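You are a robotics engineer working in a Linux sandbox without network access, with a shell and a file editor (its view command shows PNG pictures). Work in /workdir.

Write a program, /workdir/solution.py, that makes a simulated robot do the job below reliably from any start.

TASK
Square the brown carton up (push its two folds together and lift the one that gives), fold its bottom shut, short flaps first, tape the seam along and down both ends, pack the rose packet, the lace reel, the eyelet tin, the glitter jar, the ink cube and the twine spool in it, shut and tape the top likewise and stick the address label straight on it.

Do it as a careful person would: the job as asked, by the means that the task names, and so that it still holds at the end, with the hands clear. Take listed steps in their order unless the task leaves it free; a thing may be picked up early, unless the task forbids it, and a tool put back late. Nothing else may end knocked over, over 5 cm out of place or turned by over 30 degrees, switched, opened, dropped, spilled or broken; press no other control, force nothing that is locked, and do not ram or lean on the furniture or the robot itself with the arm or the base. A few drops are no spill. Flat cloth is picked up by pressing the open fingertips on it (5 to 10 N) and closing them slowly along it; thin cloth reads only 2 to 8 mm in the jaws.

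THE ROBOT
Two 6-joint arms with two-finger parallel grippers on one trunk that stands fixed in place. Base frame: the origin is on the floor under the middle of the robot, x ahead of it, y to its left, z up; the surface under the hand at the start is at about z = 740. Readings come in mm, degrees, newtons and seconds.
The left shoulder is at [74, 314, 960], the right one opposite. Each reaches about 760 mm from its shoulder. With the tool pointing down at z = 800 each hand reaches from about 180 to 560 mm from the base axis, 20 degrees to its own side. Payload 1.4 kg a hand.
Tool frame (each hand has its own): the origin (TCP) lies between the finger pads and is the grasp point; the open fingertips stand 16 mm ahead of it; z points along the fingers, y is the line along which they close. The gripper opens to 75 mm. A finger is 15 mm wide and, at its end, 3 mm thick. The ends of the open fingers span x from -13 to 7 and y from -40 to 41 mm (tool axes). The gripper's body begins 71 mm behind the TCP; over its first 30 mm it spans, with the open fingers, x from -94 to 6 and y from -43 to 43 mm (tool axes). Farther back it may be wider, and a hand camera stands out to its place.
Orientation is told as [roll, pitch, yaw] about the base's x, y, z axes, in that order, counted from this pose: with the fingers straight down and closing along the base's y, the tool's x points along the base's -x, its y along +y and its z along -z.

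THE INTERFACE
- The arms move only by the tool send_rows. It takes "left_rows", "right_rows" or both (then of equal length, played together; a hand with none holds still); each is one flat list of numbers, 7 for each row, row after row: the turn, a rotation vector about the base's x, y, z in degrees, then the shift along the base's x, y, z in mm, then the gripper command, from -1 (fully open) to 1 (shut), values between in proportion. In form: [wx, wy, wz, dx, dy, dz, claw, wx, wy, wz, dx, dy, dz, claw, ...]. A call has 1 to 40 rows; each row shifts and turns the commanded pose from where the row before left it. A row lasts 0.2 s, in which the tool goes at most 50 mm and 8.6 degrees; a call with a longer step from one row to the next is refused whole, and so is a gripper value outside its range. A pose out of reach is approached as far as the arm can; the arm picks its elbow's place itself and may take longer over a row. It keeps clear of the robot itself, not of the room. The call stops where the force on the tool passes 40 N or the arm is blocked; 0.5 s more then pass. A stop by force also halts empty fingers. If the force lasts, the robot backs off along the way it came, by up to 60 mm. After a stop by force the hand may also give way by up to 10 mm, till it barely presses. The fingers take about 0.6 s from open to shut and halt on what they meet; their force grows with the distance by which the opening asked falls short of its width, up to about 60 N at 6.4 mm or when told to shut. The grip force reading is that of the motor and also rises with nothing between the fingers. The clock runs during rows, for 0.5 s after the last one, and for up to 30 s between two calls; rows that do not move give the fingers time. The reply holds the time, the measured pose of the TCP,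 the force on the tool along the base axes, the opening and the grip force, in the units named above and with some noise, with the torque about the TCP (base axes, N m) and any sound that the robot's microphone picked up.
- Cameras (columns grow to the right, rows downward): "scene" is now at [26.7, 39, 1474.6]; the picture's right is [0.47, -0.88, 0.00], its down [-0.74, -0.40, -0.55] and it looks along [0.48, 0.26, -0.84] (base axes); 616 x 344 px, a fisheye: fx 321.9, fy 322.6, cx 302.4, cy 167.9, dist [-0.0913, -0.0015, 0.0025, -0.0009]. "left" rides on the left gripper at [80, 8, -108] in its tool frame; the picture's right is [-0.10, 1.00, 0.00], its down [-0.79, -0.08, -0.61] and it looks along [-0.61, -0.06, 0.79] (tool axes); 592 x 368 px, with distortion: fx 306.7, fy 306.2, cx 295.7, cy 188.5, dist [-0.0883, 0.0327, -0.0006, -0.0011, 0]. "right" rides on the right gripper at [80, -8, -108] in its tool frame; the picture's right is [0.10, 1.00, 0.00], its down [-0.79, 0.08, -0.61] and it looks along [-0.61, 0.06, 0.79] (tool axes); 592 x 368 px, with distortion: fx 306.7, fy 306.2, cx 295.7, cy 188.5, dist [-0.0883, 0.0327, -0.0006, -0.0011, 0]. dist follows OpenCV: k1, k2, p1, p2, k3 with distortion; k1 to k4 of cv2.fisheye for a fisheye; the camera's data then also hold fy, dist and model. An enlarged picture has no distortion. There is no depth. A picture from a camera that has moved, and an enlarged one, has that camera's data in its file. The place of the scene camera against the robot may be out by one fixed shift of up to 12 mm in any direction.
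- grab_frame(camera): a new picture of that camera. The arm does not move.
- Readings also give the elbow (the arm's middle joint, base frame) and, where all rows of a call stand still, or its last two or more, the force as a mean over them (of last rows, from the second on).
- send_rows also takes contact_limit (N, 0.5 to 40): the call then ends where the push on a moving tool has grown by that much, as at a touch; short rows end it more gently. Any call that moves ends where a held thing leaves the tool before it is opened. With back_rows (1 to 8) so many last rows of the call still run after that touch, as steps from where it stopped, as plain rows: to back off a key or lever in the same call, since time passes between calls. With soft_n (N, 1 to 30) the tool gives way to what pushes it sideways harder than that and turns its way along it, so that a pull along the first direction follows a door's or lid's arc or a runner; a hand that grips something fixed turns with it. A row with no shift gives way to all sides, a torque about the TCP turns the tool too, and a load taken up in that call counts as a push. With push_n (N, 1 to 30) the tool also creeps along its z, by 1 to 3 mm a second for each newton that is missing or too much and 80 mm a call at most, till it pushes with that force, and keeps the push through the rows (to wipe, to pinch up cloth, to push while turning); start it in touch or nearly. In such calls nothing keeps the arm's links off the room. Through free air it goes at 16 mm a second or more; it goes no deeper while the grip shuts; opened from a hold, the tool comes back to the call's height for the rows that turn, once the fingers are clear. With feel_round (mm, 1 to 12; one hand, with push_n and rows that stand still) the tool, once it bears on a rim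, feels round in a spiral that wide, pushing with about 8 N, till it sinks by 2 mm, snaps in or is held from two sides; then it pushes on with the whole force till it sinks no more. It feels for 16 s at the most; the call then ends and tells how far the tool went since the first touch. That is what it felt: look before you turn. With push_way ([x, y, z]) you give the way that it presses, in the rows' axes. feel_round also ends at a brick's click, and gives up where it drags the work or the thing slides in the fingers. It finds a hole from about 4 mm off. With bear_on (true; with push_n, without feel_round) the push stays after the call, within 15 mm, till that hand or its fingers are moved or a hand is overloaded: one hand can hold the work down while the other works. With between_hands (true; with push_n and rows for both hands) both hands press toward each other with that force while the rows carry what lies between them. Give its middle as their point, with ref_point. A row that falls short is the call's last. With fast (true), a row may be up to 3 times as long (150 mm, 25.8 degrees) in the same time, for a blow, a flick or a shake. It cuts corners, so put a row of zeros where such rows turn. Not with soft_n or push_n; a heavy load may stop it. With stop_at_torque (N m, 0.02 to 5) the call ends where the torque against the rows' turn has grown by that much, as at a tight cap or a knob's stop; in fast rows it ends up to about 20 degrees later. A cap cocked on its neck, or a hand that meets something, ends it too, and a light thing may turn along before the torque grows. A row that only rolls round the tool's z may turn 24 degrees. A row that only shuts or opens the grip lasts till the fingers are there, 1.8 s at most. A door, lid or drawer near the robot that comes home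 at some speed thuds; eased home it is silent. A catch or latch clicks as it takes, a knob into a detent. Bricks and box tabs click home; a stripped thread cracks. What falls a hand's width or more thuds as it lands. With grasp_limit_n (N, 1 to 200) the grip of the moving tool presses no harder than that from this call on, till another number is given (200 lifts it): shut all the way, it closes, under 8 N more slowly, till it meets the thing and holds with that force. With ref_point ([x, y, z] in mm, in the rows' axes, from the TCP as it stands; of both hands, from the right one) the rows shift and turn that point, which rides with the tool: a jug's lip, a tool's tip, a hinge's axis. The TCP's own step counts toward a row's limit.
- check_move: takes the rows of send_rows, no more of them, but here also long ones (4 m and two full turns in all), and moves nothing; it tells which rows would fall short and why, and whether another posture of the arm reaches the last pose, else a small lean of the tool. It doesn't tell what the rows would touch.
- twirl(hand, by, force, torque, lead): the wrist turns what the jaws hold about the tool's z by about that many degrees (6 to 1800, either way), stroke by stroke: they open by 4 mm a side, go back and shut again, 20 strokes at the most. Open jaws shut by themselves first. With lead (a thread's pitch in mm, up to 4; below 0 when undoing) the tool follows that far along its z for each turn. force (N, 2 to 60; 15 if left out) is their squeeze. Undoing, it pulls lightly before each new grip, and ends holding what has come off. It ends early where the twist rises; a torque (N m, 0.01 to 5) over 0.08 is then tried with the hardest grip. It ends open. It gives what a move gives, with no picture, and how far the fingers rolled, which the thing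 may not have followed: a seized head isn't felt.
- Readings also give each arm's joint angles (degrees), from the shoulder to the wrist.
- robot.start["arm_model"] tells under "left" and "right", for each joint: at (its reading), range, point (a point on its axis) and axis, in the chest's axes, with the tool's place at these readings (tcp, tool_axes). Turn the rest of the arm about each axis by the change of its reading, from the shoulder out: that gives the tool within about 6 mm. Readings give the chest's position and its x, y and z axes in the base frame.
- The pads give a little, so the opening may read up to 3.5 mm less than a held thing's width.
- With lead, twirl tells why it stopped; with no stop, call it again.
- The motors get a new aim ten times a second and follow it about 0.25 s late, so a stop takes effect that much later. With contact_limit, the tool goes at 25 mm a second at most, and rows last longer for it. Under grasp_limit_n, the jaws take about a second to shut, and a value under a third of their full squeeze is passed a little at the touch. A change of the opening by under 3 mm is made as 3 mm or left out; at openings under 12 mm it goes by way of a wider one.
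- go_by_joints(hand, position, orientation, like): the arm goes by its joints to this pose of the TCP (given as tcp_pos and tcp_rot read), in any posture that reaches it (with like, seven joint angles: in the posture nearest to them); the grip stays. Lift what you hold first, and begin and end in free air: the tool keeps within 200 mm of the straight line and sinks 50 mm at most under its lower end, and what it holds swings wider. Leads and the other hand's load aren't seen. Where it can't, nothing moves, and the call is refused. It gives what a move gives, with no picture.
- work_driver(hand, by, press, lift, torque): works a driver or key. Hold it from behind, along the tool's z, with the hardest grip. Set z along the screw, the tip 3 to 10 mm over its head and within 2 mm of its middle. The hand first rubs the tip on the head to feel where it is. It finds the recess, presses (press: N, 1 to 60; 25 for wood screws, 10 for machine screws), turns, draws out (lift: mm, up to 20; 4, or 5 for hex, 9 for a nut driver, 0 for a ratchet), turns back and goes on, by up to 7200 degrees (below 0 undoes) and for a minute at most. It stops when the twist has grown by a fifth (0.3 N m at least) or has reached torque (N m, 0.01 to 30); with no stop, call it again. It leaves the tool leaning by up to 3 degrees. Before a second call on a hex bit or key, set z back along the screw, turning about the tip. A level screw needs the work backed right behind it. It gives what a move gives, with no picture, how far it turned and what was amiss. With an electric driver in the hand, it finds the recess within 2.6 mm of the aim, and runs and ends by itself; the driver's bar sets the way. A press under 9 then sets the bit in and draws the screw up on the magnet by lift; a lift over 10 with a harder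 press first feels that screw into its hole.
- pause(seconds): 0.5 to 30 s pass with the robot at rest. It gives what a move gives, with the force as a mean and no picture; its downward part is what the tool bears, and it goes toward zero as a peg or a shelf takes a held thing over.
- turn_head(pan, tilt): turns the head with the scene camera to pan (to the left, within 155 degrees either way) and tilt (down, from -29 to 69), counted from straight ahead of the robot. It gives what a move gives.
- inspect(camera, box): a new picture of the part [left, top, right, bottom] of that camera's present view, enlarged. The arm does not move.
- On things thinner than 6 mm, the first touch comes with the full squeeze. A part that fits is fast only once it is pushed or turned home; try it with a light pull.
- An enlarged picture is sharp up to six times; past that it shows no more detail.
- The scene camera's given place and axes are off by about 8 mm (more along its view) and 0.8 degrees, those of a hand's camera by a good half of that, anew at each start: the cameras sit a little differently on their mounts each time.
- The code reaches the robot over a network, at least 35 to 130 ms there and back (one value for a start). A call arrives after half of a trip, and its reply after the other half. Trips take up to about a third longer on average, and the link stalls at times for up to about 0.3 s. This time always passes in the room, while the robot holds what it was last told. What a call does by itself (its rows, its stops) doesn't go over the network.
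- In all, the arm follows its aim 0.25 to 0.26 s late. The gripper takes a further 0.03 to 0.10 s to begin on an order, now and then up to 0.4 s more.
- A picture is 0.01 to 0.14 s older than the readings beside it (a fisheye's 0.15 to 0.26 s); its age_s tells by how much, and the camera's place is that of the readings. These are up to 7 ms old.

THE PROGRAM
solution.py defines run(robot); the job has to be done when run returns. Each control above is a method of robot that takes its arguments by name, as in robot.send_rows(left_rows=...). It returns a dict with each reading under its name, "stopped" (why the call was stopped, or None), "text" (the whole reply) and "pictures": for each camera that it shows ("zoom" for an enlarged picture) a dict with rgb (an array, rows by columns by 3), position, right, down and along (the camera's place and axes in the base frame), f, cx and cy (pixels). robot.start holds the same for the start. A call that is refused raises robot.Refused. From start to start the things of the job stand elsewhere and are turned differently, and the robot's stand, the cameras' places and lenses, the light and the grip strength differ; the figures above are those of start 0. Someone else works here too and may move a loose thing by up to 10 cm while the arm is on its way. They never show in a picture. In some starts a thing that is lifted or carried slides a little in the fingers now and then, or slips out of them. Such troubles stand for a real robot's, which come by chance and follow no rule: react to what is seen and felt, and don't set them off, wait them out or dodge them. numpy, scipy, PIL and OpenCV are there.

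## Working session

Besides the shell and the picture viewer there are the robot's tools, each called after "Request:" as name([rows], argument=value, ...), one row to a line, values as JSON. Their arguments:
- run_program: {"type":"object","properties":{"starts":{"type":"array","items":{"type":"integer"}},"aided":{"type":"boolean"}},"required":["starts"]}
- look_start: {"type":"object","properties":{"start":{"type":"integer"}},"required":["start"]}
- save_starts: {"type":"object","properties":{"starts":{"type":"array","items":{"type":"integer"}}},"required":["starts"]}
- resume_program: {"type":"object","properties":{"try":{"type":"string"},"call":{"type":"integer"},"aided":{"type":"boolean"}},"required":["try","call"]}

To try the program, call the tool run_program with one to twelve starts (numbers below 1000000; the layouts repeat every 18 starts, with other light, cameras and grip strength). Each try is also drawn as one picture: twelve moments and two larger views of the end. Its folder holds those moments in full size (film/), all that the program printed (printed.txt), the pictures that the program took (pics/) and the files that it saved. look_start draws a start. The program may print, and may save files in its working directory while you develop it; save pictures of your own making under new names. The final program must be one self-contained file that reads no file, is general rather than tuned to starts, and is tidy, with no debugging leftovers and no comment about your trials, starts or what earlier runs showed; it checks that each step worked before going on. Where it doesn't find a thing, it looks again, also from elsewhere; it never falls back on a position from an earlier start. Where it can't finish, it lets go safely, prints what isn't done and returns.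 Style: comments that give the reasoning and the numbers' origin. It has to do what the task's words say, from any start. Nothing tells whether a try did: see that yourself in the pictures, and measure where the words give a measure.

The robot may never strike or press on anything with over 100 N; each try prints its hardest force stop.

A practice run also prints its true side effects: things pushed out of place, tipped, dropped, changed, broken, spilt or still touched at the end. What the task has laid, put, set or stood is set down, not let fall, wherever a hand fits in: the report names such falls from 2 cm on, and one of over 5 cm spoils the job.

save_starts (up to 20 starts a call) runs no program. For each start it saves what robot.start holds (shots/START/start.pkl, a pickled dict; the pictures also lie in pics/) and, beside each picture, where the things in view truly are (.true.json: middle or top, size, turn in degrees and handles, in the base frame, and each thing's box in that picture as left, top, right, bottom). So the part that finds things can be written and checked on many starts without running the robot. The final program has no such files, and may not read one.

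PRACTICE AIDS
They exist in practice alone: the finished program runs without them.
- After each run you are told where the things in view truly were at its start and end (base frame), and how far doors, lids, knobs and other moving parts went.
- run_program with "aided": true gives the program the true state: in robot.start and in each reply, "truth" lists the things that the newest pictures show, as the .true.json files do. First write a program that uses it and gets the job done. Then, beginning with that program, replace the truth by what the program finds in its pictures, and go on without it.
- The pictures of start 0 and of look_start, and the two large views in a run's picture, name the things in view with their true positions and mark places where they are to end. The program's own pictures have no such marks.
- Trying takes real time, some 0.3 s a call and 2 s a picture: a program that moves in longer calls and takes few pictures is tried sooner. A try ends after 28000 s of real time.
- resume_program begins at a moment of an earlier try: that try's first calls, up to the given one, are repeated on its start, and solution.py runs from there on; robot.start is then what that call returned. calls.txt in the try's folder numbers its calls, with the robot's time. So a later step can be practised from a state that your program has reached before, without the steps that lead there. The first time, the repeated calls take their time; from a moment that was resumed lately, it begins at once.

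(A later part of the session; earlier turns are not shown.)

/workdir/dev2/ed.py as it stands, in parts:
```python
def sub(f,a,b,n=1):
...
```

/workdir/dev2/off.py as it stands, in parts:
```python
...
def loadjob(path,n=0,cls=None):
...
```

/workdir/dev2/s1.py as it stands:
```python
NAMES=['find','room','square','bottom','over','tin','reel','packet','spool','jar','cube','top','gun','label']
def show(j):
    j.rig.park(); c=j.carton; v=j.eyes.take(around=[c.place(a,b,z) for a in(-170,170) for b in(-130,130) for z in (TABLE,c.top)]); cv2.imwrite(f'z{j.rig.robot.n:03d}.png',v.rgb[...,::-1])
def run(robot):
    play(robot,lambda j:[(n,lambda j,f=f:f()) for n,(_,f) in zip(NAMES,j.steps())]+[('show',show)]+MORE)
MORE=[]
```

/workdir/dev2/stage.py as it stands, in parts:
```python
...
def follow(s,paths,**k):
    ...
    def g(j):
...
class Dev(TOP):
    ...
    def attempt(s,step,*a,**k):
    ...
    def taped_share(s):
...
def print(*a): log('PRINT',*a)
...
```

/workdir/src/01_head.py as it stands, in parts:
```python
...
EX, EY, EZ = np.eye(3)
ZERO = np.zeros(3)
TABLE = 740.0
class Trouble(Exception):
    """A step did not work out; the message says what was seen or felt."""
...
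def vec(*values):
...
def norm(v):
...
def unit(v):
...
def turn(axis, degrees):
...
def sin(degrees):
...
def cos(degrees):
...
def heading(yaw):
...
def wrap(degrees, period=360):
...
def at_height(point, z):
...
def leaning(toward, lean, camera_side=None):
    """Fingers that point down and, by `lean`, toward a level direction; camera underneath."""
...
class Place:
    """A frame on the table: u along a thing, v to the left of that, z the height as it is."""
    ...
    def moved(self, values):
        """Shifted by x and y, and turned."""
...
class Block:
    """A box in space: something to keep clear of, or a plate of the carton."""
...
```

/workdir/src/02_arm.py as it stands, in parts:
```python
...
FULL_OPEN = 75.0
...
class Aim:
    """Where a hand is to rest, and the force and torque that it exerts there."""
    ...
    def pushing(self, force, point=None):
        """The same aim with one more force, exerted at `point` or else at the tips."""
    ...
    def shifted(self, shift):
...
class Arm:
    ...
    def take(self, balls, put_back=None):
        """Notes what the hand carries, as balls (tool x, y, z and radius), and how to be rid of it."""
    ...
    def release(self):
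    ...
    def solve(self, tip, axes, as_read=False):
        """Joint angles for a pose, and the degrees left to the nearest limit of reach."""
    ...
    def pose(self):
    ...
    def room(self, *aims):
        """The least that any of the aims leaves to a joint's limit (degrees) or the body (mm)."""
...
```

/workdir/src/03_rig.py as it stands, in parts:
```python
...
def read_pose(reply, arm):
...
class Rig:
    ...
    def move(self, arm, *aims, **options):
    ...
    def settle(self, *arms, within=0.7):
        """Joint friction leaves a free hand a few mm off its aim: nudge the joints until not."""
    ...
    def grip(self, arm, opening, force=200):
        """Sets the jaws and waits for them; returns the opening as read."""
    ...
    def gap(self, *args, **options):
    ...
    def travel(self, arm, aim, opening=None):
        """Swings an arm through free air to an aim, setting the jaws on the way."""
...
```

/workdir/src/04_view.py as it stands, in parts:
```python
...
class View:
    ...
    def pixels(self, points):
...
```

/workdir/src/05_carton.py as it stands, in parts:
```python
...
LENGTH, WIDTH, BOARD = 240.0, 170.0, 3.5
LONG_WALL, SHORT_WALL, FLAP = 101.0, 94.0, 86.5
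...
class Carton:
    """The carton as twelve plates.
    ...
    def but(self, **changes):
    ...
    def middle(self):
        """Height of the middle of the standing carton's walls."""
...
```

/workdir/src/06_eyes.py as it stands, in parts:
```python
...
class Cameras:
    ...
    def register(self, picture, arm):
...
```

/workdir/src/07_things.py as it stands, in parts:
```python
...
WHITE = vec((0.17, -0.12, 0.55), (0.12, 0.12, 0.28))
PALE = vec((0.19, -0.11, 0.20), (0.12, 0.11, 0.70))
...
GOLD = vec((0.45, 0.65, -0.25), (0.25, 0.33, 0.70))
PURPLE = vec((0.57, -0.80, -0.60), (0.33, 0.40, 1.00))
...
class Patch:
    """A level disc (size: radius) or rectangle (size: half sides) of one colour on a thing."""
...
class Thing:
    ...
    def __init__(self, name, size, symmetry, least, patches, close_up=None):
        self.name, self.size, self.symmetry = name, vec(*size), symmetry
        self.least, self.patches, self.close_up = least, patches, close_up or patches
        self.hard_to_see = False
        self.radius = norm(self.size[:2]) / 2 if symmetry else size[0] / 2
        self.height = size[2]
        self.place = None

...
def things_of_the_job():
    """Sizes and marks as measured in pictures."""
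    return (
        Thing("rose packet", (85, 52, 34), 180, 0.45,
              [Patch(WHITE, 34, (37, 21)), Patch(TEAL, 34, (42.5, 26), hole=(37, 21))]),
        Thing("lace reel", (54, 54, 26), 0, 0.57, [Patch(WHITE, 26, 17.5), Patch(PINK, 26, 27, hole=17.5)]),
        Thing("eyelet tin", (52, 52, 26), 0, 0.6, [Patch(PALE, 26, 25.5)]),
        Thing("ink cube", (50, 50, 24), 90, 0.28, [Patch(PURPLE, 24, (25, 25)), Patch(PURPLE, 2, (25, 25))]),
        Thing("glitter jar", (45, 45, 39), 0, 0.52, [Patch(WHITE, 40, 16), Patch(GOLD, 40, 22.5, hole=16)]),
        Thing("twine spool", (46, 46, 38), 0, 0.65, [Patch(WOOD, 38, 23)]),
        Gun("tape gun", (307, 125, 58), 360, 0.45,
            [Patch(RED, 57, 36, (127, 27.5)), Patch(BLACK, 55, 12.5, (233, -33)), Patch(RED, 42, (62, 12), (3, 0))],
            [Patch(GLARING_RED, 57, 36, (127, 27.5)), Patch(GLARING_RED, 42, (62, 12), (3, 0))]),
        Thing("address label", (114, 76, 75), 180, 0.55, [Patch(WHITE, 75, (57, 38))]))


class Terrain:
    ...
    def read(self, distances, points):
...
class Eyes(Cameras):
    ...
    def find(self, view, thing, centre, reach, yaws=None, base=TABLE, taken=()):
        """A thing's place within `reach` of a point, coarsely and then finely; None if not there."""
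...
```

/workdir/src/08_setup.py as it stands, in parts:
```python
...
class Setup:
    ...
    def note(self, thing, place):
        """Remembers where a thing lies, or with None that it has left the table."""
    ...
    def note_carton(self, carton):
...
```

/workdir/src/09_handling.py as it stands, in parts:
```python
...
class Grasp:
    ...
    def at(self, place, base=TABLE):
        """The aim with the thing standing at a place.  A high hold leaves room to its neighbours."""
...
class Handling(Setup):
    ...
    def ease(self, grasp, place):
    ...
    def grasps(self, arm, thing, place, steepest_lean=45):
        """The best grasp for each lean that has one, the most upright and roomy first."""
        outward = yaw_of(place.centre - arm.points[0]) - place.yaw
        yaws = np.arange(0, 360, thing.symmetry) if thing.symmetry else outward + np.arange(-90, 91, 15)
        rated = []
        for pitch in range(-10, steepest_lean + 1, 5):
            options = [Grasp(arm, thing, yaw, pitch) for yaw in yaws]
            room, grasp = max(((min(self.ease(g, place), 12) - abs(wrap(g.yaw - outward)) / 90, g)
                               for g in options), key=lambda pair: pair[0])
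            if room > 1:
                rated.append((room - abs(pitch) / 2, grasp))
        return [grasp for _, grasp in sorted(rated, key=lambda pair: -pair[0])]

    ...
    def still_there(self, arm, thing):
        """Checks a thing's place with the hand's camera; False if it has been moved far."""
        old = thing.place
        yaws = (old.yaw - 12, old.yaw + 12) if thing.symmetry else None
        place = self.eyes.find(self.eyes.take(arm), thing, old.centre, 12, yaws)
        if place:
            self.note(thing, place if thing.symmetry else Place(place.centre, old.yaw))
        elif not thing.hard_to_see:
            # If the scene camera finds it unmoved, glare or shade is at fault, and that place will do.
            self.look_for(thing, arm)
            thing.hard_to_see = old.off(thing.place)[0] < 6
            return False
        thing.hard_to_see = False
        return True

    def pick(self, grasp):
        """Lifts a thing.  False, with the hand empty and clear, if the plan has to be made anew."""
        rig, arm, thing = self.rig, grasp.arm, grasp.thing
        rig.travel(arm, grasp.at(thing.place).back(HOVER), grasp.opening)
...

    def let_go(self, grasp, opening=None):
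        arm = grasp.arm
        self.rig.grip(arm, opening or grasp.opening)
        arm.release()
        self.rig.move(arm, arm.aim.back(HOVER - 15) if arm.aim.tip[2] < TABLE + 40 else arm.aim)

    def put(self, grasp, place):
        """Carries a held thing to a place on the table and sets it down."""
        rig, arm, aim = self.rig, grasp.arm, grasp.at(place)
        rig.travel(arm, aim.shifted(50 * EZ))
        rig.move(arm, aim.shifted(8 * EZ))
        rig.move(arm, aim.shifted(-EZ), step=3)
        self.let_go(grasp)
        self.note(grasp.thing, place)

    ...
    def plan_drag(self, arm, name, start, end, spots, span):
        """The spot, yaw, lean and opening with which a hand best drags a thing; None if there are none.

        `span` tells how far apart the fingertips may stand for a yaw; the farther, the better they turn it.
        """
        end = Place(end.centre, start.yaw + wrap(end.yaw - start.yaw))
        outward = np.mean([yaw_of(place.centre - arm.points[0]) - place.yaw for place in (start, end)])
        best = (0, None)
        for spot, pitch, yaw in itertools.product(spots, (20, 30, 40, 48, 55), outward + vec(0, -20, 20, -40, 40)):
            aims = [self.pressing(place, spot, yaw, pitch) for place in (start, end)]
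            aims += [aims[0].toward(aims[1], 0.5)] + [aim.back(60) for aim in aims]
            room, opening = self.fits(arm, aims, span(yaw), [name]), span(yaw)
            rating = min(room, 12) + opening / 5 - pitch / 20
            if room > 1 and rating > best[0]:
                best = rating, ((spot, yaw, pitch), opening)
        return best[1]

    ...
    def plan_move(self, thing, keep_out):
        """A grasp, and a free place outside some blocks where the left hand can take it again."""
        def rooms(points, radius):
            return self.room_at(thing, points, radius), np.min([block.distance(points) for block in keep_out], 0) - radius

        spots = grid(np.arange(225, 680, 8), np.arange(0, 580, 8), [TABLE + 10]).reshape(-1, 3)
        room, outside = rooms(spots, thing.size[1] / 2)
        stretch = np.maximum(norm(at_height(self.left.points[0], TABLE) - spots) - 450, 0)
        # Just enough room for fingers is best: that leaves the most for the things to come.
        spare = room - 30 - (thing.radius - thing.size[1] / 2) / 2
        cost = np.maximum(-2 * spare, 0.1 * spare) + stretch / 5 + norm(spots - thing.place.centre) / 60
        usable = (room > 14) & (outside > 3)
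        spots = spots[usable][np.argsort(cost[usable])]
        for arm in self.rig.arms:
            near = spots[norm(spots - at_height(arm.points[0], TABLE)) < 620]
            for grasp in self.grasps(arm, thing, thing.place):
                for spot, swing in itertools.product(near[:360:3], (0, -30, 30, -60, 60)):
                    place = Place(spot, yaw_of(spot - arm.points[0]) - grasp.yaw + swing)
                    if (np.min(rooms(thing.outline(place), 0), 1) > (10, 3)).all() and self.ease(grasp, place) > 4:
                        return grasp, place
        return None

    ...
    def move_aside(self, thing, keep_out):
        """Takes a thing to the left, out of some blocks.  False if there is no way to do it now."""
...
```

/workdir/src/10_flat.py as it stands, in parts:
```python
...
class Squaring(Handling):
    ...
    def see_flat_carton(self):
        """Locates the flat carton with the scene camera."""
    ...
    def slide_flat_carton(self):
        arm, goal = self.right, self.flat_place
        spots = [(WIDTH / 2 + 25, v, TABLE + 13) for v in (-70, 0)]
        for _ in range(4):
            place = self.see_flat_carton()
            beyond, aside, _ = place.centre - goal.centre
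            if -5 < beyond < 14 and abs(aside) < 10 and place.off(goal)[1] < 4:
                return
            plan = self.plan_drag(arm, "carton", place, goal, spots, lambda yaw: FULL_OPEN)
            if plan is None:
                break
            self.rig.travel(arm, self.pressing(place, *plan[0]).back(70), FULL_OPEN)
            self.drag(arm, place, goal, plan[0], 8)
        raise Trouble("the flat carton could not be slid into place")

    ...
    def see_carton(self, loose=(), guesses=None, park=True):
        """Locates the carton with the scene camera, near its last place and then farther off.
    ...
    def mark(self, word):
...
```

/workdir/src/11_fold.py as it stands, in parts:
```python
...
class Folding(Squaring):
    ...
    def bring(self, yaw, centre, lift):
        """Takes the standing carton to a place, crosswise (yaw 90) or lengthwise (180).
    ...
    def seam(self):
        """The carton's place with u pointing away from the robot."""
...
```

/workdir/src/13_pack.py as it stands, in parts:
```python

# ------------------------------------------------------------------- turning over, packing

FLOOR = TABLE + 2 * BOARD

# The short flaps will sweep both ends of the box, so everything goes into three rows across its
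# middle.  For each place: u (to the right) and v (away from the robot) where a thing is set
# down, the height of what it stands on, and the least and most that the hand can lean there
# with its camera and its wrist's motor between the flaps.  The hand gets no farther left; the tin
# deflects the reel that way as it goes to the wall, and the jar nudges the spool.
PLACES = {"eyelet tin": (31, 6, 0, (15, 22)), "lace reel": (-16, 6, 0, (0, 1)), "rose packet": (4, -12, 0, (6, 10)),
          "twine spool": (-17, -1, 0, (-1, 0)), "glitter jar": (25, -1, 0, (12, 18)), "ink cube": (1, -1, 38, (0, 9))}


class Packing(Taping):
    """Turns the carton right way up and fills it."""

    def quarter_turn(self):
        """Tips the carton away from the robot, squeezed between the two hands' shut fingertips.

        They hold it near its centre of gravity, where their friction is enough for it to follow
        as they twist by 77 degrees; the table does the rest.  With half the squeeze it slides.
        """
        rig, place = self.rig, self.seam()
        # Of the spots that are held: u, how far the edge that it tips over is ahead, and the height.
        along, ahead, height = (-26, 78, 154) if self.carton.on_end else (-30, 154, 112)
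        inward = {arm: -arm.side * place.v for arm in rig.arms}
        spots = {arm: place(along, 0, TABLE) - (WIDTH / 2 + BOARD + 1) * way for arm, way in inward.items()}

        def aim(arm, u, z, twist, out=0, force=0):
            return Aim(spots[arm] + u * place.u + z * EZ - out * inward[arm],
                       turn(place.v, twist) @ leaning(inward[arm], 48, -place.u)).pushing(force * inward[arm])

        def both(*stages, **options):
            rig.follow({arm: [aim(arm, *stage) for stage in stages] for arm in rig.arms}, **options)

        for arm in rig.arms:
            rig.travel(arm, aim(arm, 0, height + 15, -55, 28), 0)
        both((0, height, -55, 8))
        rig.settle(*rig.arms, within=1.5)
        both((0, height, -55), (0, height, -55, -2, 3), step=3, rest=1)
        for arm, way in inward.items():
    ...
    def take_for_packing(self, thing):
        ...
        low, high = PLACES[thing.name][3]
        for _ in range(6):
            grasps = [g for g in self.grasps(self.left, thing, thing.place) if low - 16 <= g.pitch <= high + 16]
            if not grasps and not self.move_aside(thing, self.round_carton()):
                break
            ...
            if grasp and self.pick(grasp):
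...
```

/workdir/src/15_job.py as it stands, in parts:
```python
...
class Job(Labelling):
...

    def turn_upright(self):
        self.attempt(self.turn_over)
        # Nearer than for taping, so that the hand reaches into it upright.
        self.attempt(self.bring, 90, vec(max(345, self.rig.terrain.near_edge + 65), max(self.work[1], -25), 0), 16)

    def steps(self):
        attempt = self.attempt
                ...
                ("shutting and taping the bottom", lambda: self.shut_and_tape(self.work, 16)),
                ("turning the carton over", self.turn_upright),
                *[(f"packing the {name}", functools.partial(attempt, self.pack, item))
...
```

View /tmp/a.png

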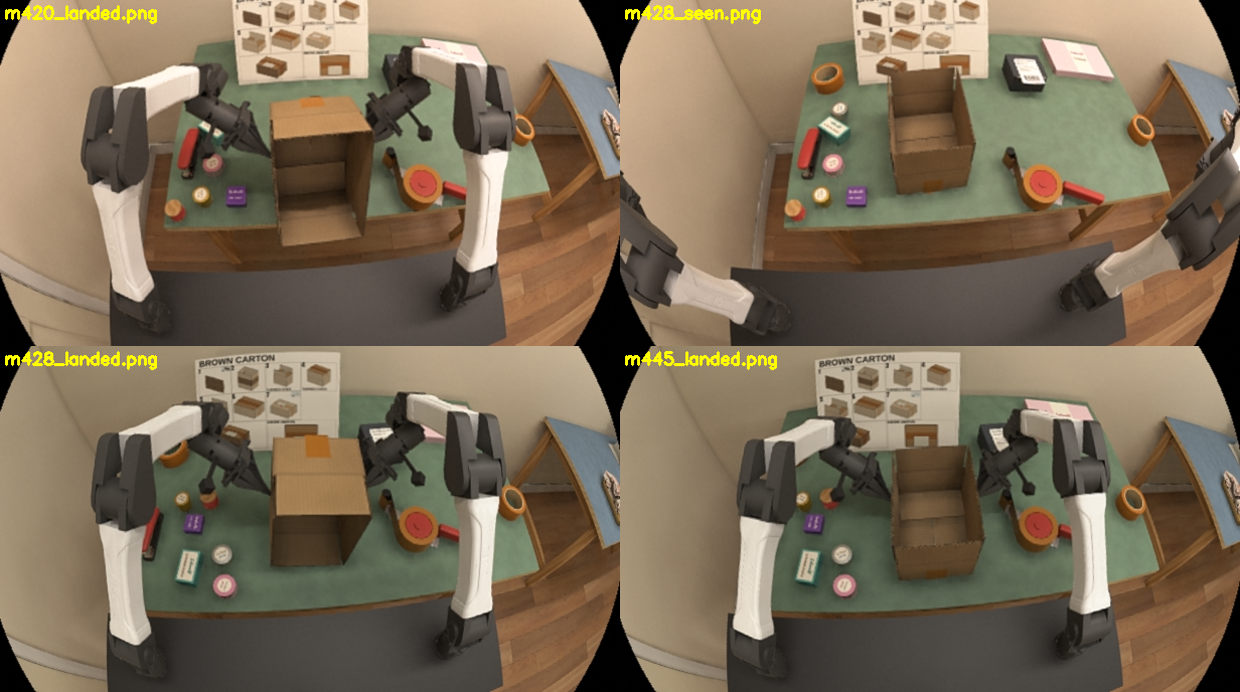

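```bash
cd /workdir; cat > /tmp/e.py <<'E'
exec(open('/workdir/dev2/ed.py').read())
open('/workdir/src/13_pack.py','w').write('''

# ------------------------------------------------------------------- turning over, packing

FLOOR = TABLE + 2 * BOARD
GRAVITY_CENTRE = 66.0                 # above the bottom of the open carton, from its plates' areas

# The short flaps will sweep both ends of the box, so everything goes into three rows across its
# middle.  For each thing: u (to the right) and v (away from the robot) where it is set down, the
# height of what it stands on, the least and most that the hand can lean there with its camera and
# its wrist's motor between the flaps, and u and v where it is to end.  The hand gets no farther
# left than -17 and no nearer to the long walls; the rest is done by pushing.  The jar nudges the spool.
PLACES = {"lace reel": (-16, 6, 0, (0, 1), (-29, 58)), "eyelet tin": (32, 6, 0, (15, 22), (30, 59)),
          "rose packet": (4, -12, 0, (6, 10), (3, -59)), "twine spool": (-17, -1, 0, (-1, 0), (-17, -1)),
          "glitter jar": (25, -1, 0, (12, 18), (22, -1)), "ink cube": (1, -1, 38, (0, 9), (1, -1))}


class Packing(Taping):
    """Turns the carton right way up and fills it."""

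    def quarter_turn(self):
        """Tips the carton away from the robot, squeezed between the two hands' shut fingertips.

        They hold it at its centre of gravity, so their friction is enough for it to follow as they
        twist by 77 degrees; the table does the rest.  Returns where the hands left that centre.
        """
        rig, place, height = self.rig, self.seam(), LENGTH / 2 + BOARD
        # Of the spots that are held: u, and how far ahead the edge is that the carton tips over.
        along, ahead = (self.off_middle(), GRAVITY_CENTRE) if self.carton.on_end else (0, height)
        inward = {arm: -arm.side * place.v for arm in rig.arms}
        spots = {arm: place(along, 0, TABLE) - (WIDTH / 2 + BOARD + 1) * way for arm, way in inward.items()}

        def aim(arm, u, z, twist, out=0, force=0):
            return Aim(spots[arm] + u * place.u + z * EZ - out * inward[arm],
                       turn(place.v, twist) @ leaning(inward[arm], 48, -place.u)).pushing(force * inward[arm])

        def both(*stages, **options):
            rig.follow({arm: [aim(arm, *stage) for stage in stages] for arm in rig.arms}, **options)

        for arm in rig.arms:
            rig.travel(arm, aim(arm, 0, height + 15, -55, 28), 0)
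        both((0, height, -55, 8))
        rig.settle(*rig.arms, within=1.5)
        both((0, height, -55), (0, height, -55, -2, 3), step=3, rest=1)
        for arm, way in inward.items():
            spots[arm] = spots[arm] + way * ((arm.pose.tip - spots[arm]) @ way)
        both((0, height, -55, 0, 15), step=4, rest=1)
        summit = np.degrees(np.arctan2(ahead, height))
        both(*[(-angle / 2.5, 8 + ahead * sin(min(angle, summit)) + height * cos(min(angle, summit)), angle - 55, 0, 15)
               for angle in (0, 15, 30, 45, 60, 77)], step=6)
        self.mark("turned")
        both((-22, ahead + 27, 22, 0, 15), (0, ahead + 2, 22, 0, 15), step=4, rest=1)
        self.mark("landed")
        if max((arm.lag @ way for arm, way in inward.items())) > 12:
            raise Trouble("the carton slipped from between the hands")
        both((0, ahead + 2, 22), (0, ahead + 2, 22, 10), step=4)
        both((0, ahead + 30, 0, 40))
        return place(along, 0, 0)

    def off_middle(self):
        """Where the centre of gravity lies along u when the carton stands on end."""
        return (LONG_WALL + BOARD) / 2 - GRAVITY_CENTRE

    def turn_over(self):
        """Bottom up and right way up, the carton has the same outline; only the tape tells which it is."""
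        held = self.carton.place.centre
        for _ in range(5):
            place, corner = Place(held, self.seam().yaw), self.carton.corner
            shut = Carton(place, corner=corner, short=(90, 90), long=(90, 90))
            self.see_carton(["corner"], [shut, shut.but(place=Place(place(-self.off_middle(), 0, 0), place.yaw), on_end=True)])
            if not self.carton.on_end and self.taped_share() < 0.5:
                self.note_carton(Carton(self.carton.place, corner=self.carton.corner, shut_below=True))
                return self.see_carton(["corner"])
            held = self.quarter_turn()
        raise Trouble("the carton does not turn over")

    def crosswise(self):
        """The carton's place with u to the right."""
        return Place(self.carton.place.centre, -90 + wrap(self.carton.place.yaw + 90, 180))

    def way_in(self, aim):
        """Aims from above the flaps down to near one in the box.  High up, the hand must lean to reach."""
        outward, box = unit(at_height(aim.tip - self.left.points[0], 0)), self.crosswise()
        near = aim.shifted(30 * EZ + 11 * box.u)                 # so the camera cannot land on the left flap
        return [Aim(at_height(near.tip + share * (box.centre - near.tip), TABLE + z), turn(np.cross(outward, EZ), lean) @ aim.axes)
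                for z, lean, share in ((235, 16, 0.5), (165, 5, 0.3), (115, 0, 0))] + [near]

    def box_axes(self, v, lean):
        """The hand also leans toward the wall that it is near, which keeps its wrist off the flap."""
        u = self.crosswise().u
        return turn(u, np.interp(v, (-58, -30, -4, 16, 56), (-17, -2, 0, 10, 20))) @ leaning(u, lean)

    def in_box(self, grasp):
        """The aim that sets a held thing on its place, tilted if the hand cannot lean as it did."""
        box, thing = self.crosswise(), grasp.thing
        u, v, height, leans, _ = PLACES[thing.name]
        upright = grasp.at(Place(ZERO, box.yaw - grasp.yaw), 0)
        rotation = self.box_axes(v, np.clip(grasp.pitch, *leans)) @ upright.axes.T
        foot = box(u, v, FLOOR + height + thing.size[0] / 2 * norm(rotation[:2, 2]))
        return Aim(foot + rotation @ upright.tip, rotation @ upright.axes)

    def take_for_packing(self, thing):
        """Picks a thing up with a lean that suits its place in the box."""
        low, high = PLACES[thing.name][3]
        box = self.crosswise()
        round_carton = [Block(box(200, 0, TABLE), box.axes, (LENGTH / 2 + 255, 190, 50))]
        for _ in range(6):
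            grasps = [g for g in self.grasps(self.left, thing, thing.place) if low - 16 <= g.pitch <= high + 16]
            if not grasps and not self.move_aside(thing, round_carton):
                break
            grasp = min(grasps, key=lambda g: max(low - g.pitch, g.pitch - high, 0) // 6, default=None)
            if grasp and self.pick(grasp):
                return grasp
        raise Trouble(f"the left hand gets no hold on the {thing.name}")

    def set_in_box(self, thing):
        """Leaves the hand in the box, above the thing, and returns the aim at which it let go."""
        rig, arm = self.rig, self.left
        grasp = self.take_for_packing(thing)
        self.see_carton(park=False)
        aim = self.in_box(grasp)
        way = self.way_in(aim)
        rig.travel(arm, way[0])
        self.check_hold(grasp)
        rig.move(arm, *way[1:3], step=15)
        rig.settle(arm, within=1.5)
        rig.move(arm, way[3], aim.shifted(12 * EZ), step=8)
        rig.move(arm, aim.shifted(-EZ), step=3)
        self.mark("set")
        rig.grip(arm, thing.size[1] + 6)
        arm.release()
        self.note(thing, None)
        rig.move(arm, aim.shifted(22 * EZ), way[3], step=8)
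        return aim

    def pushes(self, thing, u, v):
        """Pairs of aims between which the shut fingers push a thing from a spot to its place in the box:
        with their sloping backs to the wall, then with their flat sides to the left."""
        def touching(point, u, v):
            axes = self.box_axes(v, np.interp(u, (-17, 30, 70), (0, 16, 38)))
            return Aim(self.crosswise()(u, v, FLOOR + height + thing.height) - axes @ point, axes)

        _, _, height, _, (goal_u, goal_v) = PLACES[thing.name]
        side, (length, width, _), pairs = np.sign(goal_v), thing.size / 2, []
        if abs(goal_v) > 30 and side * (goal_v - v) > 6:
            pairs.append([touching(vec(-3, 7 * side, -11), max(u, -17), at - side * width) for at in (v - 6 * side, goal_v + 3 * side)])
            v = goal_v
        if u - goal_u > 6:
            pairs.append([touching(vec(6, 0, -11), at + length, np.clip(v, -54, 54)) for at in (u + 11, goal_u)])
        return pairs

    def push(self, start, end, inside):
        """Makes one such push, and leaves the hand above where it ended."""
        rig, arm, way = self.rig, self.left, self.way_in(start)
        if not inside:
            rig.travel(arm, way[0], 0)
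            rig.move(arm, *way[1:3], step=15)
        if arm.jaws:
            rig.grip(arm, 0)
        rig.move(arm, way[3], start.shifted(16 * EZ), start, step=8)
        rig.move(arm, end, step=4)
        rig.settle(arm, within=1.5)
        self.mark("pushed")
        clear = end.shifted(6 * EZ + 5 * unit(start.tip - end.tip))
        rig.move(arm, clear, self.way_in(clear)[3], step=8)
        return clear

    def see_in_box(self, thing):
        """A thing's u and v in the box, or None.  The near flap hides it from the scene camera."""
        for v, roll in ((20, 20), (-15, 5)):                     # what glares from one side may not from another
            box = self.crosswise()
            self.rig.travel(self.left, Aim(box(-30, v, TABLE + 240), turn(box.u, roll) @ leaning(heading(box.yaw + 15), 20 - roll)), FULL_OPEN)
            view = self.eyes.take(self.left)
            found = self.eyes.find(view, thing, box.centre, 100, base=FLOOR + PLACES[thing.name][2])
            self.packed(thing, view, found)
            self.see_carton()
            if found:
                return tuple((found.centre - self.carton.place.centre) @ self.crosswise().axes)[:2]
        return None

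    def pack(self, thing):
        # Nearer than for taping, so that the hand reaches into the carton upright.
        station = vec(max(345, self.rig.terrain.near_edge + 65), max(self.work[1], -25), 0)
        spot = None
        for _ in range(3):
            self.bring(90, station, 2)                           # pushing may have shifted it
            last = None
            if thing.place:
                last, spot = self.set_in_box(thing), PLACES[thing.name][:2]
            for start, end in self.pushes(thing, *spot) if spot else ():
                last = self.push(start, end, inside=last is not None)
            if last:
                self.rig.move(self.left, *self.way_in(last)[::-1], step=20)
            spot = self.see_in_box(thing)
            if spot is None:
                print(f"The {thing.name} was let go in the carton, but does not show upright there.")
            if spot is None or not self.pushes(thing, *spot):
                return

    def packed(self, *a):
        pass
''')
sub('15_job.py','''    def turn_upright(self):
        self.attempt(self.turn_over)
        # Nearer than for taping, so that the hand reaches into it upright.
        self.attempt(self.bring, 90, vec(max(345, self.rig.terrain.near_edge + 65), max(self.work[1], -25), 0), 16)

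''','')
sub('15_job.py','self.turn_upright),','lambda: attempt(self.turn_over)),')
sub('07_things.py','''WOOD = ''','''GLARING_PURPLE = vec((0.40, -0.62, -0.30), (0.30, 0.38, 1.00))
WOOD = ''')
sub('07_things.py','''[Patch(PURPLE, 24, (25, 25)), Patch(PURPLE, 2, (25, 25))]),''','''[Patch(PURPLE, 24, (25, 25)), Patch(PURPLE, 2, (25, 25))],
              [Patch(GLARING_PURPLE, 24, (25, 25)), Patch(GLARING_PURPLE, 2, (25, 25))]),''')
sub('07_things.py','''[Patch(WHITE, 40, 16), Patch(GOLD, 40, 22.5, hole=16)]),''','''[Patch(WHITE, 40, 16), Patch(GOLD, 40, 22.5, hole=16)],
              [Patch(PALE, 40, 16), Patch(GOLD, 40, 22.5, hole=16)]),''')
sub('07_things.py','''        self.hard_to_see = False
''','''        self.hard_to_see = False
        self.least_room = 1           # that a grasp must leave; it grows when the hand has met something
''')
sub('09_handling.py','''            if room > 1:
                rated.append((room - abs(pitch) / 2, grasp))''','''            if room > thing.least_room:
                rated.append((room - abs(pitch) / 2, grasp))''')
sub('09_handling.py','''                return True
        self.let_go(grasp)
''','''                return True
        else:
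            thing.least_room = min(self.ease(grasp, thing.place) + 2, 9)
        self.let_go(grasp)
''')
sub('09_handling.py','''    def let_go(self, grasp, opening=None):
        arm = grasp.arm
        self.rig.grip(arm, opening or grasp.opening)
''','''    def check_hold(self, grasp):
        if grasp.arm.width < 15:
            raise Trouble(f"the {grasp.thing.name} slipped out of the fingers")

    def let_go(self, grasp):
        arm = grasp.arm
        self.rig.grip(arm, grasp.opening)
''')
sub('09_handling.py','''        rig.travel(arm, aim.shifted(50 * EZ))
        rig.move(arm, aim.shifted(8 * EZ))
''','''        rig.travel(arm, aim.shifted(50 * EZ))
        self.check_hold(grasp)
        rig.move(arm, aim.shifted(8 * EZ))
''')
sub('09_handling.py','''            rating = min(room, 12) + opening / 5 - pitch / 20
''','''            rating = min(room, 12) + opening / 5 - abs(pitch - 40) / 8     # upright, it is too stiff to keep a pressure
''')
sub('09_handling.py','''        cost = np.maximum(-2 * spare, 0.1 * spare) + stretch / 5 + norm(spots - thing.place.centre) / 60
''','''        cost = (np.maximum(-2 * spare, 0.1 * spare) + stretch / 5 + norm(spots - thing.place.centre) / 60
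                + np.maximum(45 - outside, 0) / 4)
''')
sub('10_flat.py','''        for _ in range(4):
            place = self.see_flat_carton()''','''        for _ in range(6):
            place = self.see_flat_carton()''')
E
cat dev2/ed.py; python3 /tmp/e.py; sed -i "s/'tin','reel'/'reel','tin'/" dev2/stage.py; cat dev2/p1.py
```

```text
def sub(f,a,b,n=1):
    f=f if '/' in f else '/workdir/src/'+f
    s=open(f).read(); assert s.count(a)>=1,(f,a[:60]); open(f,'w').write(s.replace(a,b) if n==0 else s.replace(a,b,n))
def cut(f,a,z,b):
    "replace from a up to (not including) z"
    f=f if '/' in f else '/workdir/src/'+f
    s=open(f).read(); i=s.index(a); j=s.index(z,i+1) if z else len(s); open(f,'w').write(s[:i]+b+s[j:])
exec(open('/workdir/dev2/off.py').read())
def surveyed(n,cls):
    k=sorted(glob.glob(f'/workdir/runs/*_start{n}/k_find.pkl'))
    if k and os.path.exists(os.path.dirname(k[-1])+'/survey.pkl'):
        job,D=loadjob(k[-1],n,cls); S=thaw(pickle.load(open(os.path.dirname(k[-1])+'/survey.pkl','rb')),{})
        job.rig.park=lambda *a:None; job.eyes.survey=lambda:S; job.survey(); return job
    f=glob.glob(f'/workdir/runs/05[45]_start{n}/D.pkl')
    if f: job,D=loadjob(f[0],n,cls); S=job.view; S.arm=None
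    else:
        rig,eyes,D=load(f'/workdir/dev2/S/S{n}.pkl',n); job=cls(rig.robot); eyes=job.eyes; eyes.corrected=lambda v:v; eyes.latest['scene']=D['whole']
        eyes.learn_table([D['whole']],grid(np.arange(300,620,10),np.arange(-500,360,10),[TABLE]).reshape(-1,3)); S=eyes.stitch(D['tiles'],(170,-820),(830,570)); job.carton=Carton(D['place'],True,2)
    for a in job.rig.arms: a.reading=PARKED.copy(); a.aim=None; a.aim=a.pose
    job.rig.park=lambda *a:None; job.eyes.survey=lambda:S; job.note_carton(job.carton); job.survey(); return job
class Fake(Squaring):
    def pick(s,g): s.ev.append('%s:%s%d'%(g.thing.name[-3:],g.arm.name[0],g.pitch)); return True
    def put(s,g,p): s.note(g.thing,p)
    def still_there(s,*a): return True
    def look_for(s,t): pass
    def drag(s,arm,a,b,plan,f):
        s.ev.append('DRAG%s%d(%.0f,%.0f)'%(arm.name[0],plan[2],*a.off(b)))
        if f>6: s.note_carton(s.carton.but(place=b))
    def see_flat_carton(s): return s.carton.place
def draw(job):
    k=2.2; xs,ys=np.arange(800,150,-k),np.arange(600,-500,-k); im=job.eyes.plan_view(job.view,xs,ys).copy(); P=lambda p:(int((600-p[1])/k),int((800-p[0])/k))
    def box(b,c): cv2.polylines(im,[np.array([P(b.centre+b.axes@(b.half*(a,d,0))) for a,d in((-1,-1),(1,-1),(1,1),(-1,1))])],True,c,1)
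    for b in job.keep_out()[4:]: box(b,(255,0,0))
    for t in job.items:
        for b in t.blocks(): box(b,(0,0,255))
        cv2.putText(im,t.name[-3:],P(t.place.centre+[0,25,0]),0,.4,(255,255,255))
    return im
if __name__=='__main__':
    ims=[]
    for n in map(int,sys.argv[1:]):
        job=surveyed(n,Fake); job.ev=[]; job.rig.travel=lambda *a:None; t=time.time()
        try: job.make_room()
        except Trouble as e: job.ev.append(str(e))
        later=[(i.name[-3:],[g.pitch for g in job.grasps(job.left,i,i.place)][:1]) for i in job.items]
        print(n,job.flat_place.centre[:2],job.work[1].round(),' '.join(job.ev),'%.0fs'%(time.time()-t),' '.join(f'{a}{b}' for a,b in later),flush=True); ims.append(text(draw(job),str(n)))
    mont(ims,3)
```

```bash
cd /workdir; cat > /tmp/t.py <<'E'
exec(open('/workdir/dev2/w2.py').read().split("if __name__")[0])
job,D=loadjob('/workdir/runs/088_start5/k_over.pkl',5); rig=job.rig; L=job.left
T={i.name:i for i in job.items}
for c in ((347,-25),(375,20)):
  job.note_carton(job.carton.but(place=Place(vec(*c,0),-90))); box=job.crosswise()
  for name,spot in (('lace reel',(-16,6)),('lace reel',(-24,40)),('eyelet tin',(32,6)),('eyelet tin',(42,59)),('rose packet',(4,-12)),('rose packet',(15,-59)),('glitter jar',(32,0)),('ink cube',(12,0))):
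    for pair in job.pushes(T[name],*spot):
        for a in pair:
            print(name,spot,((a.tip-box(0,0,FLOOR))@box.axes).round(),{k:round(x) for k,x in clear(box,a,0).items()},[round(min(clear(box,w,0).values())) for w in job.way_in(a)],[round(L.room(w)) for w in job.way_in(a)])
  for v,roll in ((20,20),(-15,5)):
    a=Aim(box(-30, v, TABLE + 240), turn(box.u, roll) @ leaning(heading(box.yaw + 15), 20 - roll)); q=L.solve(a.tip,a.axes)[0]
    lens=job.eyes.register(rig.robot.start['pictures']['left'],None); st,sa=read_pose(rig.robot.start,L); st=st+16*sa[:,2]; R=a.axes@sa.T; w=lens.moved(R,a.tip-R@st)
    print(L.room(a),rig.gap(L,q,75),w.pixels(np.array([box(0,-1,FLOOR+62),box(0,-59,FLOOR+34),box(30,59,FLOOR+26),box(-30,59,FLOOR+26)])).round().tolist(),((w.position-box(0,0,FLOOR))@box.axes).round())
# quarter turn reach
def fake_follow(paths,**k):
    for arm,p in paths.items():
        R.append(min(arm.room(a) for a in p)); arm.aim=p[-1]; arm.reading=arm.solve(p[-1].tip,p[-1].axes)[0]
rig.follow=fake_follow; rig.travel=lambda arm,a,o=None:fake_follow({arm:[a]}); rig.settle=lambda *a,**k:None
for y in (-50,-20,25):
  for x,e in ((395,False),(410,True),(385,False),(430,True)):
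    R=[]; job.carton=job.carton.but(place=Place(vec(x,y,0),0),on_end=e)
    try: job.quarter_turn()
    except Trouble as t: print(t)
    print(x,y,e,np.round(R).astype(int).tolist())
E
python3 /tmp/t.py
```

```text
lace reel (-16, 6) [-19. -34.  15.] {'cam': 4, 'rail': 10, 'base': 28, 'mot': 21, 'j5': 0, 'reach': 79} [38, 36, 11, 10] [18, 17, 20, 32]
lace reel (-16, 6) [-19.  30.  14.] {'cam': 4, 'rail': 33, 'base': 46, 'mot': 42, 'j5': 4, 'reach': 103} [70, 53, 34, 15] [34, 31, 32, 44]
lace reel (-16, 6) [30. 57. 17.] {'cam': 28, 'rail': 12, 'base': 18, 'mot': 36, 'j5': 22, 'reach': 108} [91, 51, 6, 5] [54, 49, 39, 47]
lace reel (-16, 6) [ 5. 57. 16.] {'cam': 18, 'rail': 12, 'base': 24, 'mot': 34, 'j5': 10, 'reach': 98} [91, 46, 17, 12] [45, 40, 34, 42]
lace reel (-24, 40) [-20.   1.  14.] {'cam': 4, 'rail': 34, 'base': 52, 'mot': 37, 'j5': 4, 'reach': 87} [51, 46, 35, 15] [24, 22, 24, 36]
lace reel (-24, 40) [-20.  30.  14.] {'cam': 4, 'rail': 33, 'base': 46, 'mot': 42, 'j5': 4, 'reach': 103} [69, 53, 35, 15] [33, 31, 32, 44]
eyelet tin (32, 6) [ 32. -33.  15.] {'cam': 23, 'rail': 11, 'base': 22, 'mot': 22, 'j5': 18, 'reach': 112} [78, 47, 11, 9] [38, 35, 37, 49]
eyelet tin (32, 6) [32. 32. 13.] {'cam': 23, 'rail': 20, 'base': 22, 'mot': 41, 'j5': 27, 'reach': 122} [91, 53, 11, 9] [54, 50, 45, 54]
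eyelet tin (42, 59) [91. 56. 21.] {'cam': 22, 'rail': 3, 'base': -2, 'mot': 36, 'j5': 39, 'reach': 141} [50, 35, 8, -13] [61, 71, 58, 65]
eyelet tin (42, 59) [67. 56. 20.] {'cam': 28, 'rail': 9, 'base': 9, 'mot': 37, 'j5': 41, 'reach': 136} [65, 34, 9, -2] [66, 69, 54, 62]
rose packet (4, -12) [ 2. 29. 24.] {'cam': 12, 'rail': 28, 'base': 38, 'mot': 45, 'j5': 21, 'reach': 100} [78, 57, 23, 23] [38, 34, 34, 42]
rose packet (4, -12) [  2. -30.  22.] {'cam': 12, 'rail': 19, 'base': 36, 'mot': 32, 'j5': 9, 'reach': 81} [46, 42, 20, 19] [22, 20, 22, 33]
rose packet (15, -59) [ 80. -55.  29.] {'cam': 34, 'rail': 3, 'base': 7, 'mot': 27, 'j5': 35, 'reach': 110} [48, 28, 3, -4] [47, 52, 53, 55]
rose packet (15, -59) [ 56. -56.  27.] {'cam': 35, 'rail': 5, 'base': 10, 'mot': 28, 'j5': 20, 'reach': 103} [70, 40, 5, -1] [34, 32, 35, 44]
glitter jar (32, 0) [77.  0. 34.] {'cam': 44, 'rail': 11, 'base': 8, 'mot': 44, 'j5': 50, 'reach': 133} [55, 30, 27, -3] [63, 61, 53, 59]
glitter jar (32, 0) [54.  0. 31.] {'cam': 35, 'rail': 11, 'base': 10, 'mot': 40, 'j5': 43, 'reach': 110} [83, 45, 17, -1] [49, 45, 40, 47]
ink cube (12, 0) [58.  0. 55.] {'cam': 36, 'rail': 11, 'base': 10, 'mot': 41, 'j5': 66, 'reach': 109} [78, 42, 19, -1] [52, 48, 42, 46]
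ink cube (12, 0) [35.  0. 53.] {'cam': 30, 'rail': 14, 'base': 16, 'mot': 39, 'j5': 51, 'reach': 87} [77, 56, 9, 3] [37, 33, 31, 35]
13.151961822360164 67.170964478223 [[208.0, 87.0], [141.0, 75.0], [258.0, 102.0], [264.0, 47.0]] [-108.  -36.  345.]
20.25159844600205 54.1731439019524 [[286.0, 44.0], [222.0, 23.0], [333.0, 59.0], [349.0, 3.0]] [-137.  -45.  330.]
lace reel (-16, 6) [-19. -34.  15.] {'cam': 4, 'rail': 10, 'base': 28, 'mot': 21, 'j5': 6, 'reach': 84} [42, 40, 11, 10] [20, 19, 23, 35]
lace reel (-16, 6) [-19.  30.  14.] {'cam': 4, 'rail': 33, 'base': 46, 'mot': 42, 'j5': 10, 'reach': 112} [77, 52, 34, 15] [37, 35, 37, 49]
lace reel (-16, 6) [30. 57. 17.] {'cam': 28, 'rail': 12, 'base': 18, 'mot': 36, 'j5': 26, 'reach': 123} [90, 50, 6, 5] [56, 52, 46, 55]
lace reel (-16, 6) [ 5. 57. 16.] {'cam': 18, 'rail': 12, 'base': 24, 'mot': 34, 'j5': 14, 'reach': 115} [92, 45, 17, 12] [48, 44, 42, 51]
lace reel (-24, 40) [-20.   1.  14.] {'cam': 4, 'rail': 34, 'base': 52, 'mot': 37, 'j5': 8, 'reach': 94} [56, 52, 35, 15] [27, 25, 28, 40]
lace reel (-24, 40) [-20.  30.  14.] {'cam': 4, 'rail': 33, 'base': 46, 'mot': 42, 'j5': 10, 'reach': 111} [76, 52, 35, 15] [37, 35, 36, 48]
eyelet tin (32, 6) [ 32. -33.  15.] {'cam': 23, 'rail': 11, 'base': 22, 'mot': 22, 'j5': 21, 'reach': 114} [75, 47, 11, 9] [37, 35, 38, 50]
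eyelet tin (32, 6) [32. 32. 13.] {'cam': 23, 'rail': 20, 'base': 22, 'mot': 41, 'j5': 31, 'reach': 137} [90, 52, 11, 9] [55, 51, 51, 62]
eyelet tin (42, 59) [91. 56. 21.] {'cam': 22, 'rail': 3, 'base': -2, 'mot': 36, 'j5': 35, 'reach': 140} [52, 35, 8, -13] [59, 68, 64, 71]
eyelet tin (42, 59) [67. 56. 20.] {'cam': 28, 'rail': 9, 'base': 9, 'mot': 37, 'j5': 36, 'reach': 138} [67, 35, 9, -2] [63, 69, 61, 68]
rose packet (4, -12) [ 2. 29. 24.] {'cam': 12, 'rail': 28, 'base': 38, 'mot': 45, 'j5': 22, 'reach': 110} [82, 56, 23, 23] [40, 37, 38, 48]
rose packet (4, -12) [  2. -30.  22.] {'cam': 12, 'rail': 19, 'base': 36, 'mot': 32, 'j5': 13, 'reach': 83} [46, 44, 20, 19] [22, 21, 24, 34]
rose packet (15, -59) [ 80. -55.  29.] {'cam': 34, 'rail': 3, 'base': 7, 'mot': 27, 'j5': 23, 'reach': 105} [50, 28, 3, -4] [45, 47, 52, 52]
rose packet (15, -59) [ 56. -56.  27.] {'cam': 35, 'rail': 5, 'base': 10, 'mot': 28, 'j5': 16, 'reach': 100} [62, 41, 5, -1] [30, 30, 34, 44]
glitter jar (32, 0) [77.  0. 34.] {'cam': 44, 'rail': 11, 'base': 8, 'mot': 44, 'j5': 43, 'reach': 128} [58, 30, 27, -3] [59, 58, 58, 64]
glitter jar (32, 0) [54.  0. 31.] {'cam': 35, 'rail': 11, 'base': 10, 'mot': 40, 'j5': 39, 'reach': 122} [85, 46, 17, -1] [48, 44, 45, 54]
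ink cube (12, 0) [58.  0. 55.] {'cam': 36, 'rail': 11, 'base': 10, 'mot': 41, 'j5': 61, 'reach': 118} [81, 43, 19, -1] [50, 47, 47, 52]
ink cube (12, 0) [35.  0. 53.] {'cam': 30, 'rail': 14, 'base': 16, 'mot': 39, 'j5': 51, 'reach': 94} [77, 56, 9, 3] [37, 34, 35, 40]
17.730988392804562 67.17096447822307 [[208.0, 87.0], [141.0, 75.0], [258.0, 102.0], [264.0, 47.0]] [-108.  -36.  345.]
20.657445110651764 54.1731439019527 [[286.0, 44.0], [222.0, 23.0], [333.0, 59.0], [349.0, 3.0]] [-137.  -45.  330.]
395 -50 False [27, 25, 28, 23, 28, 23, 27, 23, 26, 13, 30, 18, 29, 17, 41, 33]
410 -50 True [27, 25, 28, 24, 29, 23, 27, 23, 28, 19, 30, 27, 37, 25, 41, 40]
385 -50 False [25, 23, 26, 21, 26, 21, 25, 21, 25, 15, 30, 19, 31, 18, 41, 34]
430 -50 True [32, 30, 32, 28, 33, 28, 32, 28, 29, 16, 30, 22, 33, 21, 41, 40]
395 -20 False [25, 24, 25, 23, 26, 24, 25, 24, 22, 18, 26, 23, 25, 21, 41, 39]
410 -20 True [26, 25, 26, 24, 26, 24, 25, 24, 26, 24, 30, 30, 33, 30, 41, 40]
385 -20 False [23, 22, 23, 21, 24, 21, 23, 21, 23, 20, 28, 24, 27, 23, 41, 40]
430 -20 True [30, 29, 30, 28, 31, 29, 30, 29, 24, 21, 30, 27, 29, 25, 41, 40]
395 25 False [25, 25, 24, 25, 24, 26, 24, 26, 15, 25, 19, 30, 18, 28, 35, 40]
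410 25 True [25, 26, 24, 26, 24, 26, 24, 26, 21, 27, 28, 30, 27, 36, 40, 40]
385 25 False [23, 23, 21, 23, 22, 24, 21, 24, 16, 24, 21, 30, 20, 30, 36, 40]
430 25 True [30, 30, 29, 30, 29, 31, 29, 31, 18, 28, 24, 30, 22, 32, 40, 40]
```

```bash
cd /workdir; cat > /tmp/e.py <<'E'
exec(open('/workdir/dev2/ed.py').read())
sub('13_pack.py','''        near = aim.shifted(30 * EZ + 11 * box.u)                 # so the camera cannot land on the left flap
''','''        # It comes in a little aside, so that neither its camera nor its back can land on a flap.
        near = aim.shifted(30 * EZ + np.interp((aim.tip - box.centre) @ box.u, (36, 60), (11, -6)) * box.u)
''')
sub('13_pack.py','''np.interp(u, (-17, 30, 70), (0, 16, 38))''','''np.interp(u + point[0], (-20, 29, 60, 85), (0, 18, 36, 44))''')
sub('13_pack.py','''for at in (u + 11, goal_u)]''','''for at in (u + 9, goal_u)]''')
E
python3 /tmp/e.py; python3 /tmp/t.py | head -16; cd dev2; ./mk.py s1.py show
```

```text
lace reel (-16, 6) [-19. -34.  15.] {'cam': 4, 'rail': 10, 'base': 28, 'mot': 21, 'j5': 0, 'reach': 79} [38, 36, 11, 10] [18, 17, 20, 32]
lace reel (-16, 6) [-19.  30.  14.] {'cam': 4, 'rail': 33, 'base': 46, 'mot': 42, 'j5': 4, 'reach': 103} [70, 53, 34, 15] [34, 31, 33, 44]
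lace reel (-16, 6) [29. 57. 18.] {'cam': 20, 'rail': 12, 'base': 24, 'mot': 36, 'j5': 34, 'reach': 121} [89, 51, 14, 12] [59, 54, 45, 54]
lace reel (-16, 6) [ 6. 57. 17.] {'cam': 12, 'rail': 12, 'base': 24, 'mot': 35, 'j5': 21, 'reach': 111} [92, 53, 17, 12] [49, 45, 40, 48]
lace reel (-24, 40) [-20.   1.  14.] {'cam': 4, 'rail': 34, 'base': 52, 'mot': 37, 'j5': 4, 'reach': 87} [51, 46, 35, 15] [24, 22, 24, 36]
lace reel (-24, 40) [-20.  30.  14.] {'cam': 4, 'rail': 33, 'base': 46, 'mot': 42, 'j5': 4, 'reach': 103} [69, 53, 35, 15] [33, 31, 32, 44]
eyelet tin (32, 6) [ 33. -33.  15.] {'cam': 22, 'rail': 11, 'base': 23, 'mot': 22, 'j5': 20, 'reach': 115} [80, 47, 11, 11] [39, 36, 38, 50]
eyelet tin (32, 6) [33. 32. 13.] {'cam': 22, 'rail': 22, 'base': 23, 'mot': 41, 'j5': 29, 'reach': 125} [90, 51, 12, 11] [55, 51, 46, 56]
eyelet tin (42, 59) [89. 55. 22.] {'cam': 18, 'rail': 6, 'base': 10, 'mot': 35, 'j5': 36, 'reach': 139} [35, 17, 6, 6] [55, 63, 71, 69]
eyelet tin (42, 59) [67. 56. 21.] {'cam': 23, 'rail': 8, 'base': 19, 'mot': 36, 'j5': 39, 'reach': 140} [49, 12, 8, 8] [59, 67, 70, 70]
rose packet (4, -12) [ 3. 29. 24.] {'cam': 11, 'rail': 28, 'base': 39, 'mot': 46, 'j5': 23, 'reach': 102} [80, 58, 24, 22] [39, 35, 35, 43]
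rose packet (4, -12) [  3. -30.  22.] {'cam': 11, 'rail': 19, 'base': 36, 'mot': 33, 'j5': 11, 'reach': 82} [47, 43, 20, 19] [22, 20, 23, 34]
rose packet (15, -59) [ 78. -55.  30.] {'cam': 33, 'rail': 2, 'base': 14, 'mot': 27, 'j5': 36, 'reach': 107} [38, 12, 2, 2] [45, 50, 53, 53]
rose packet (15, -59) [ 56. -56.  28.] {'cam': 28, 'rail': 4, 'base': 18, 'mot': 27, 'j5': 28, 'reach': 116} [61, 18, 4, 4] [43, 42, 46, 56]
glitter jar (32, 0) [75.  0. 34.] {'cam': 39, 'rail': 20, 'base': 16, 'mot': 47, 'j5': 49, 'reach': 129} [44, 12, 33, 22] [59, 62, 64, 64]
glitter jar (32, 0) [55.  0. 33.] {'cam': 27, 'rail': 23, 'base': 20, 'mot': 47, 'j5': 48, 'reach': 132} [66, 23, 25, 23] [58, 54, 55, 63]
```

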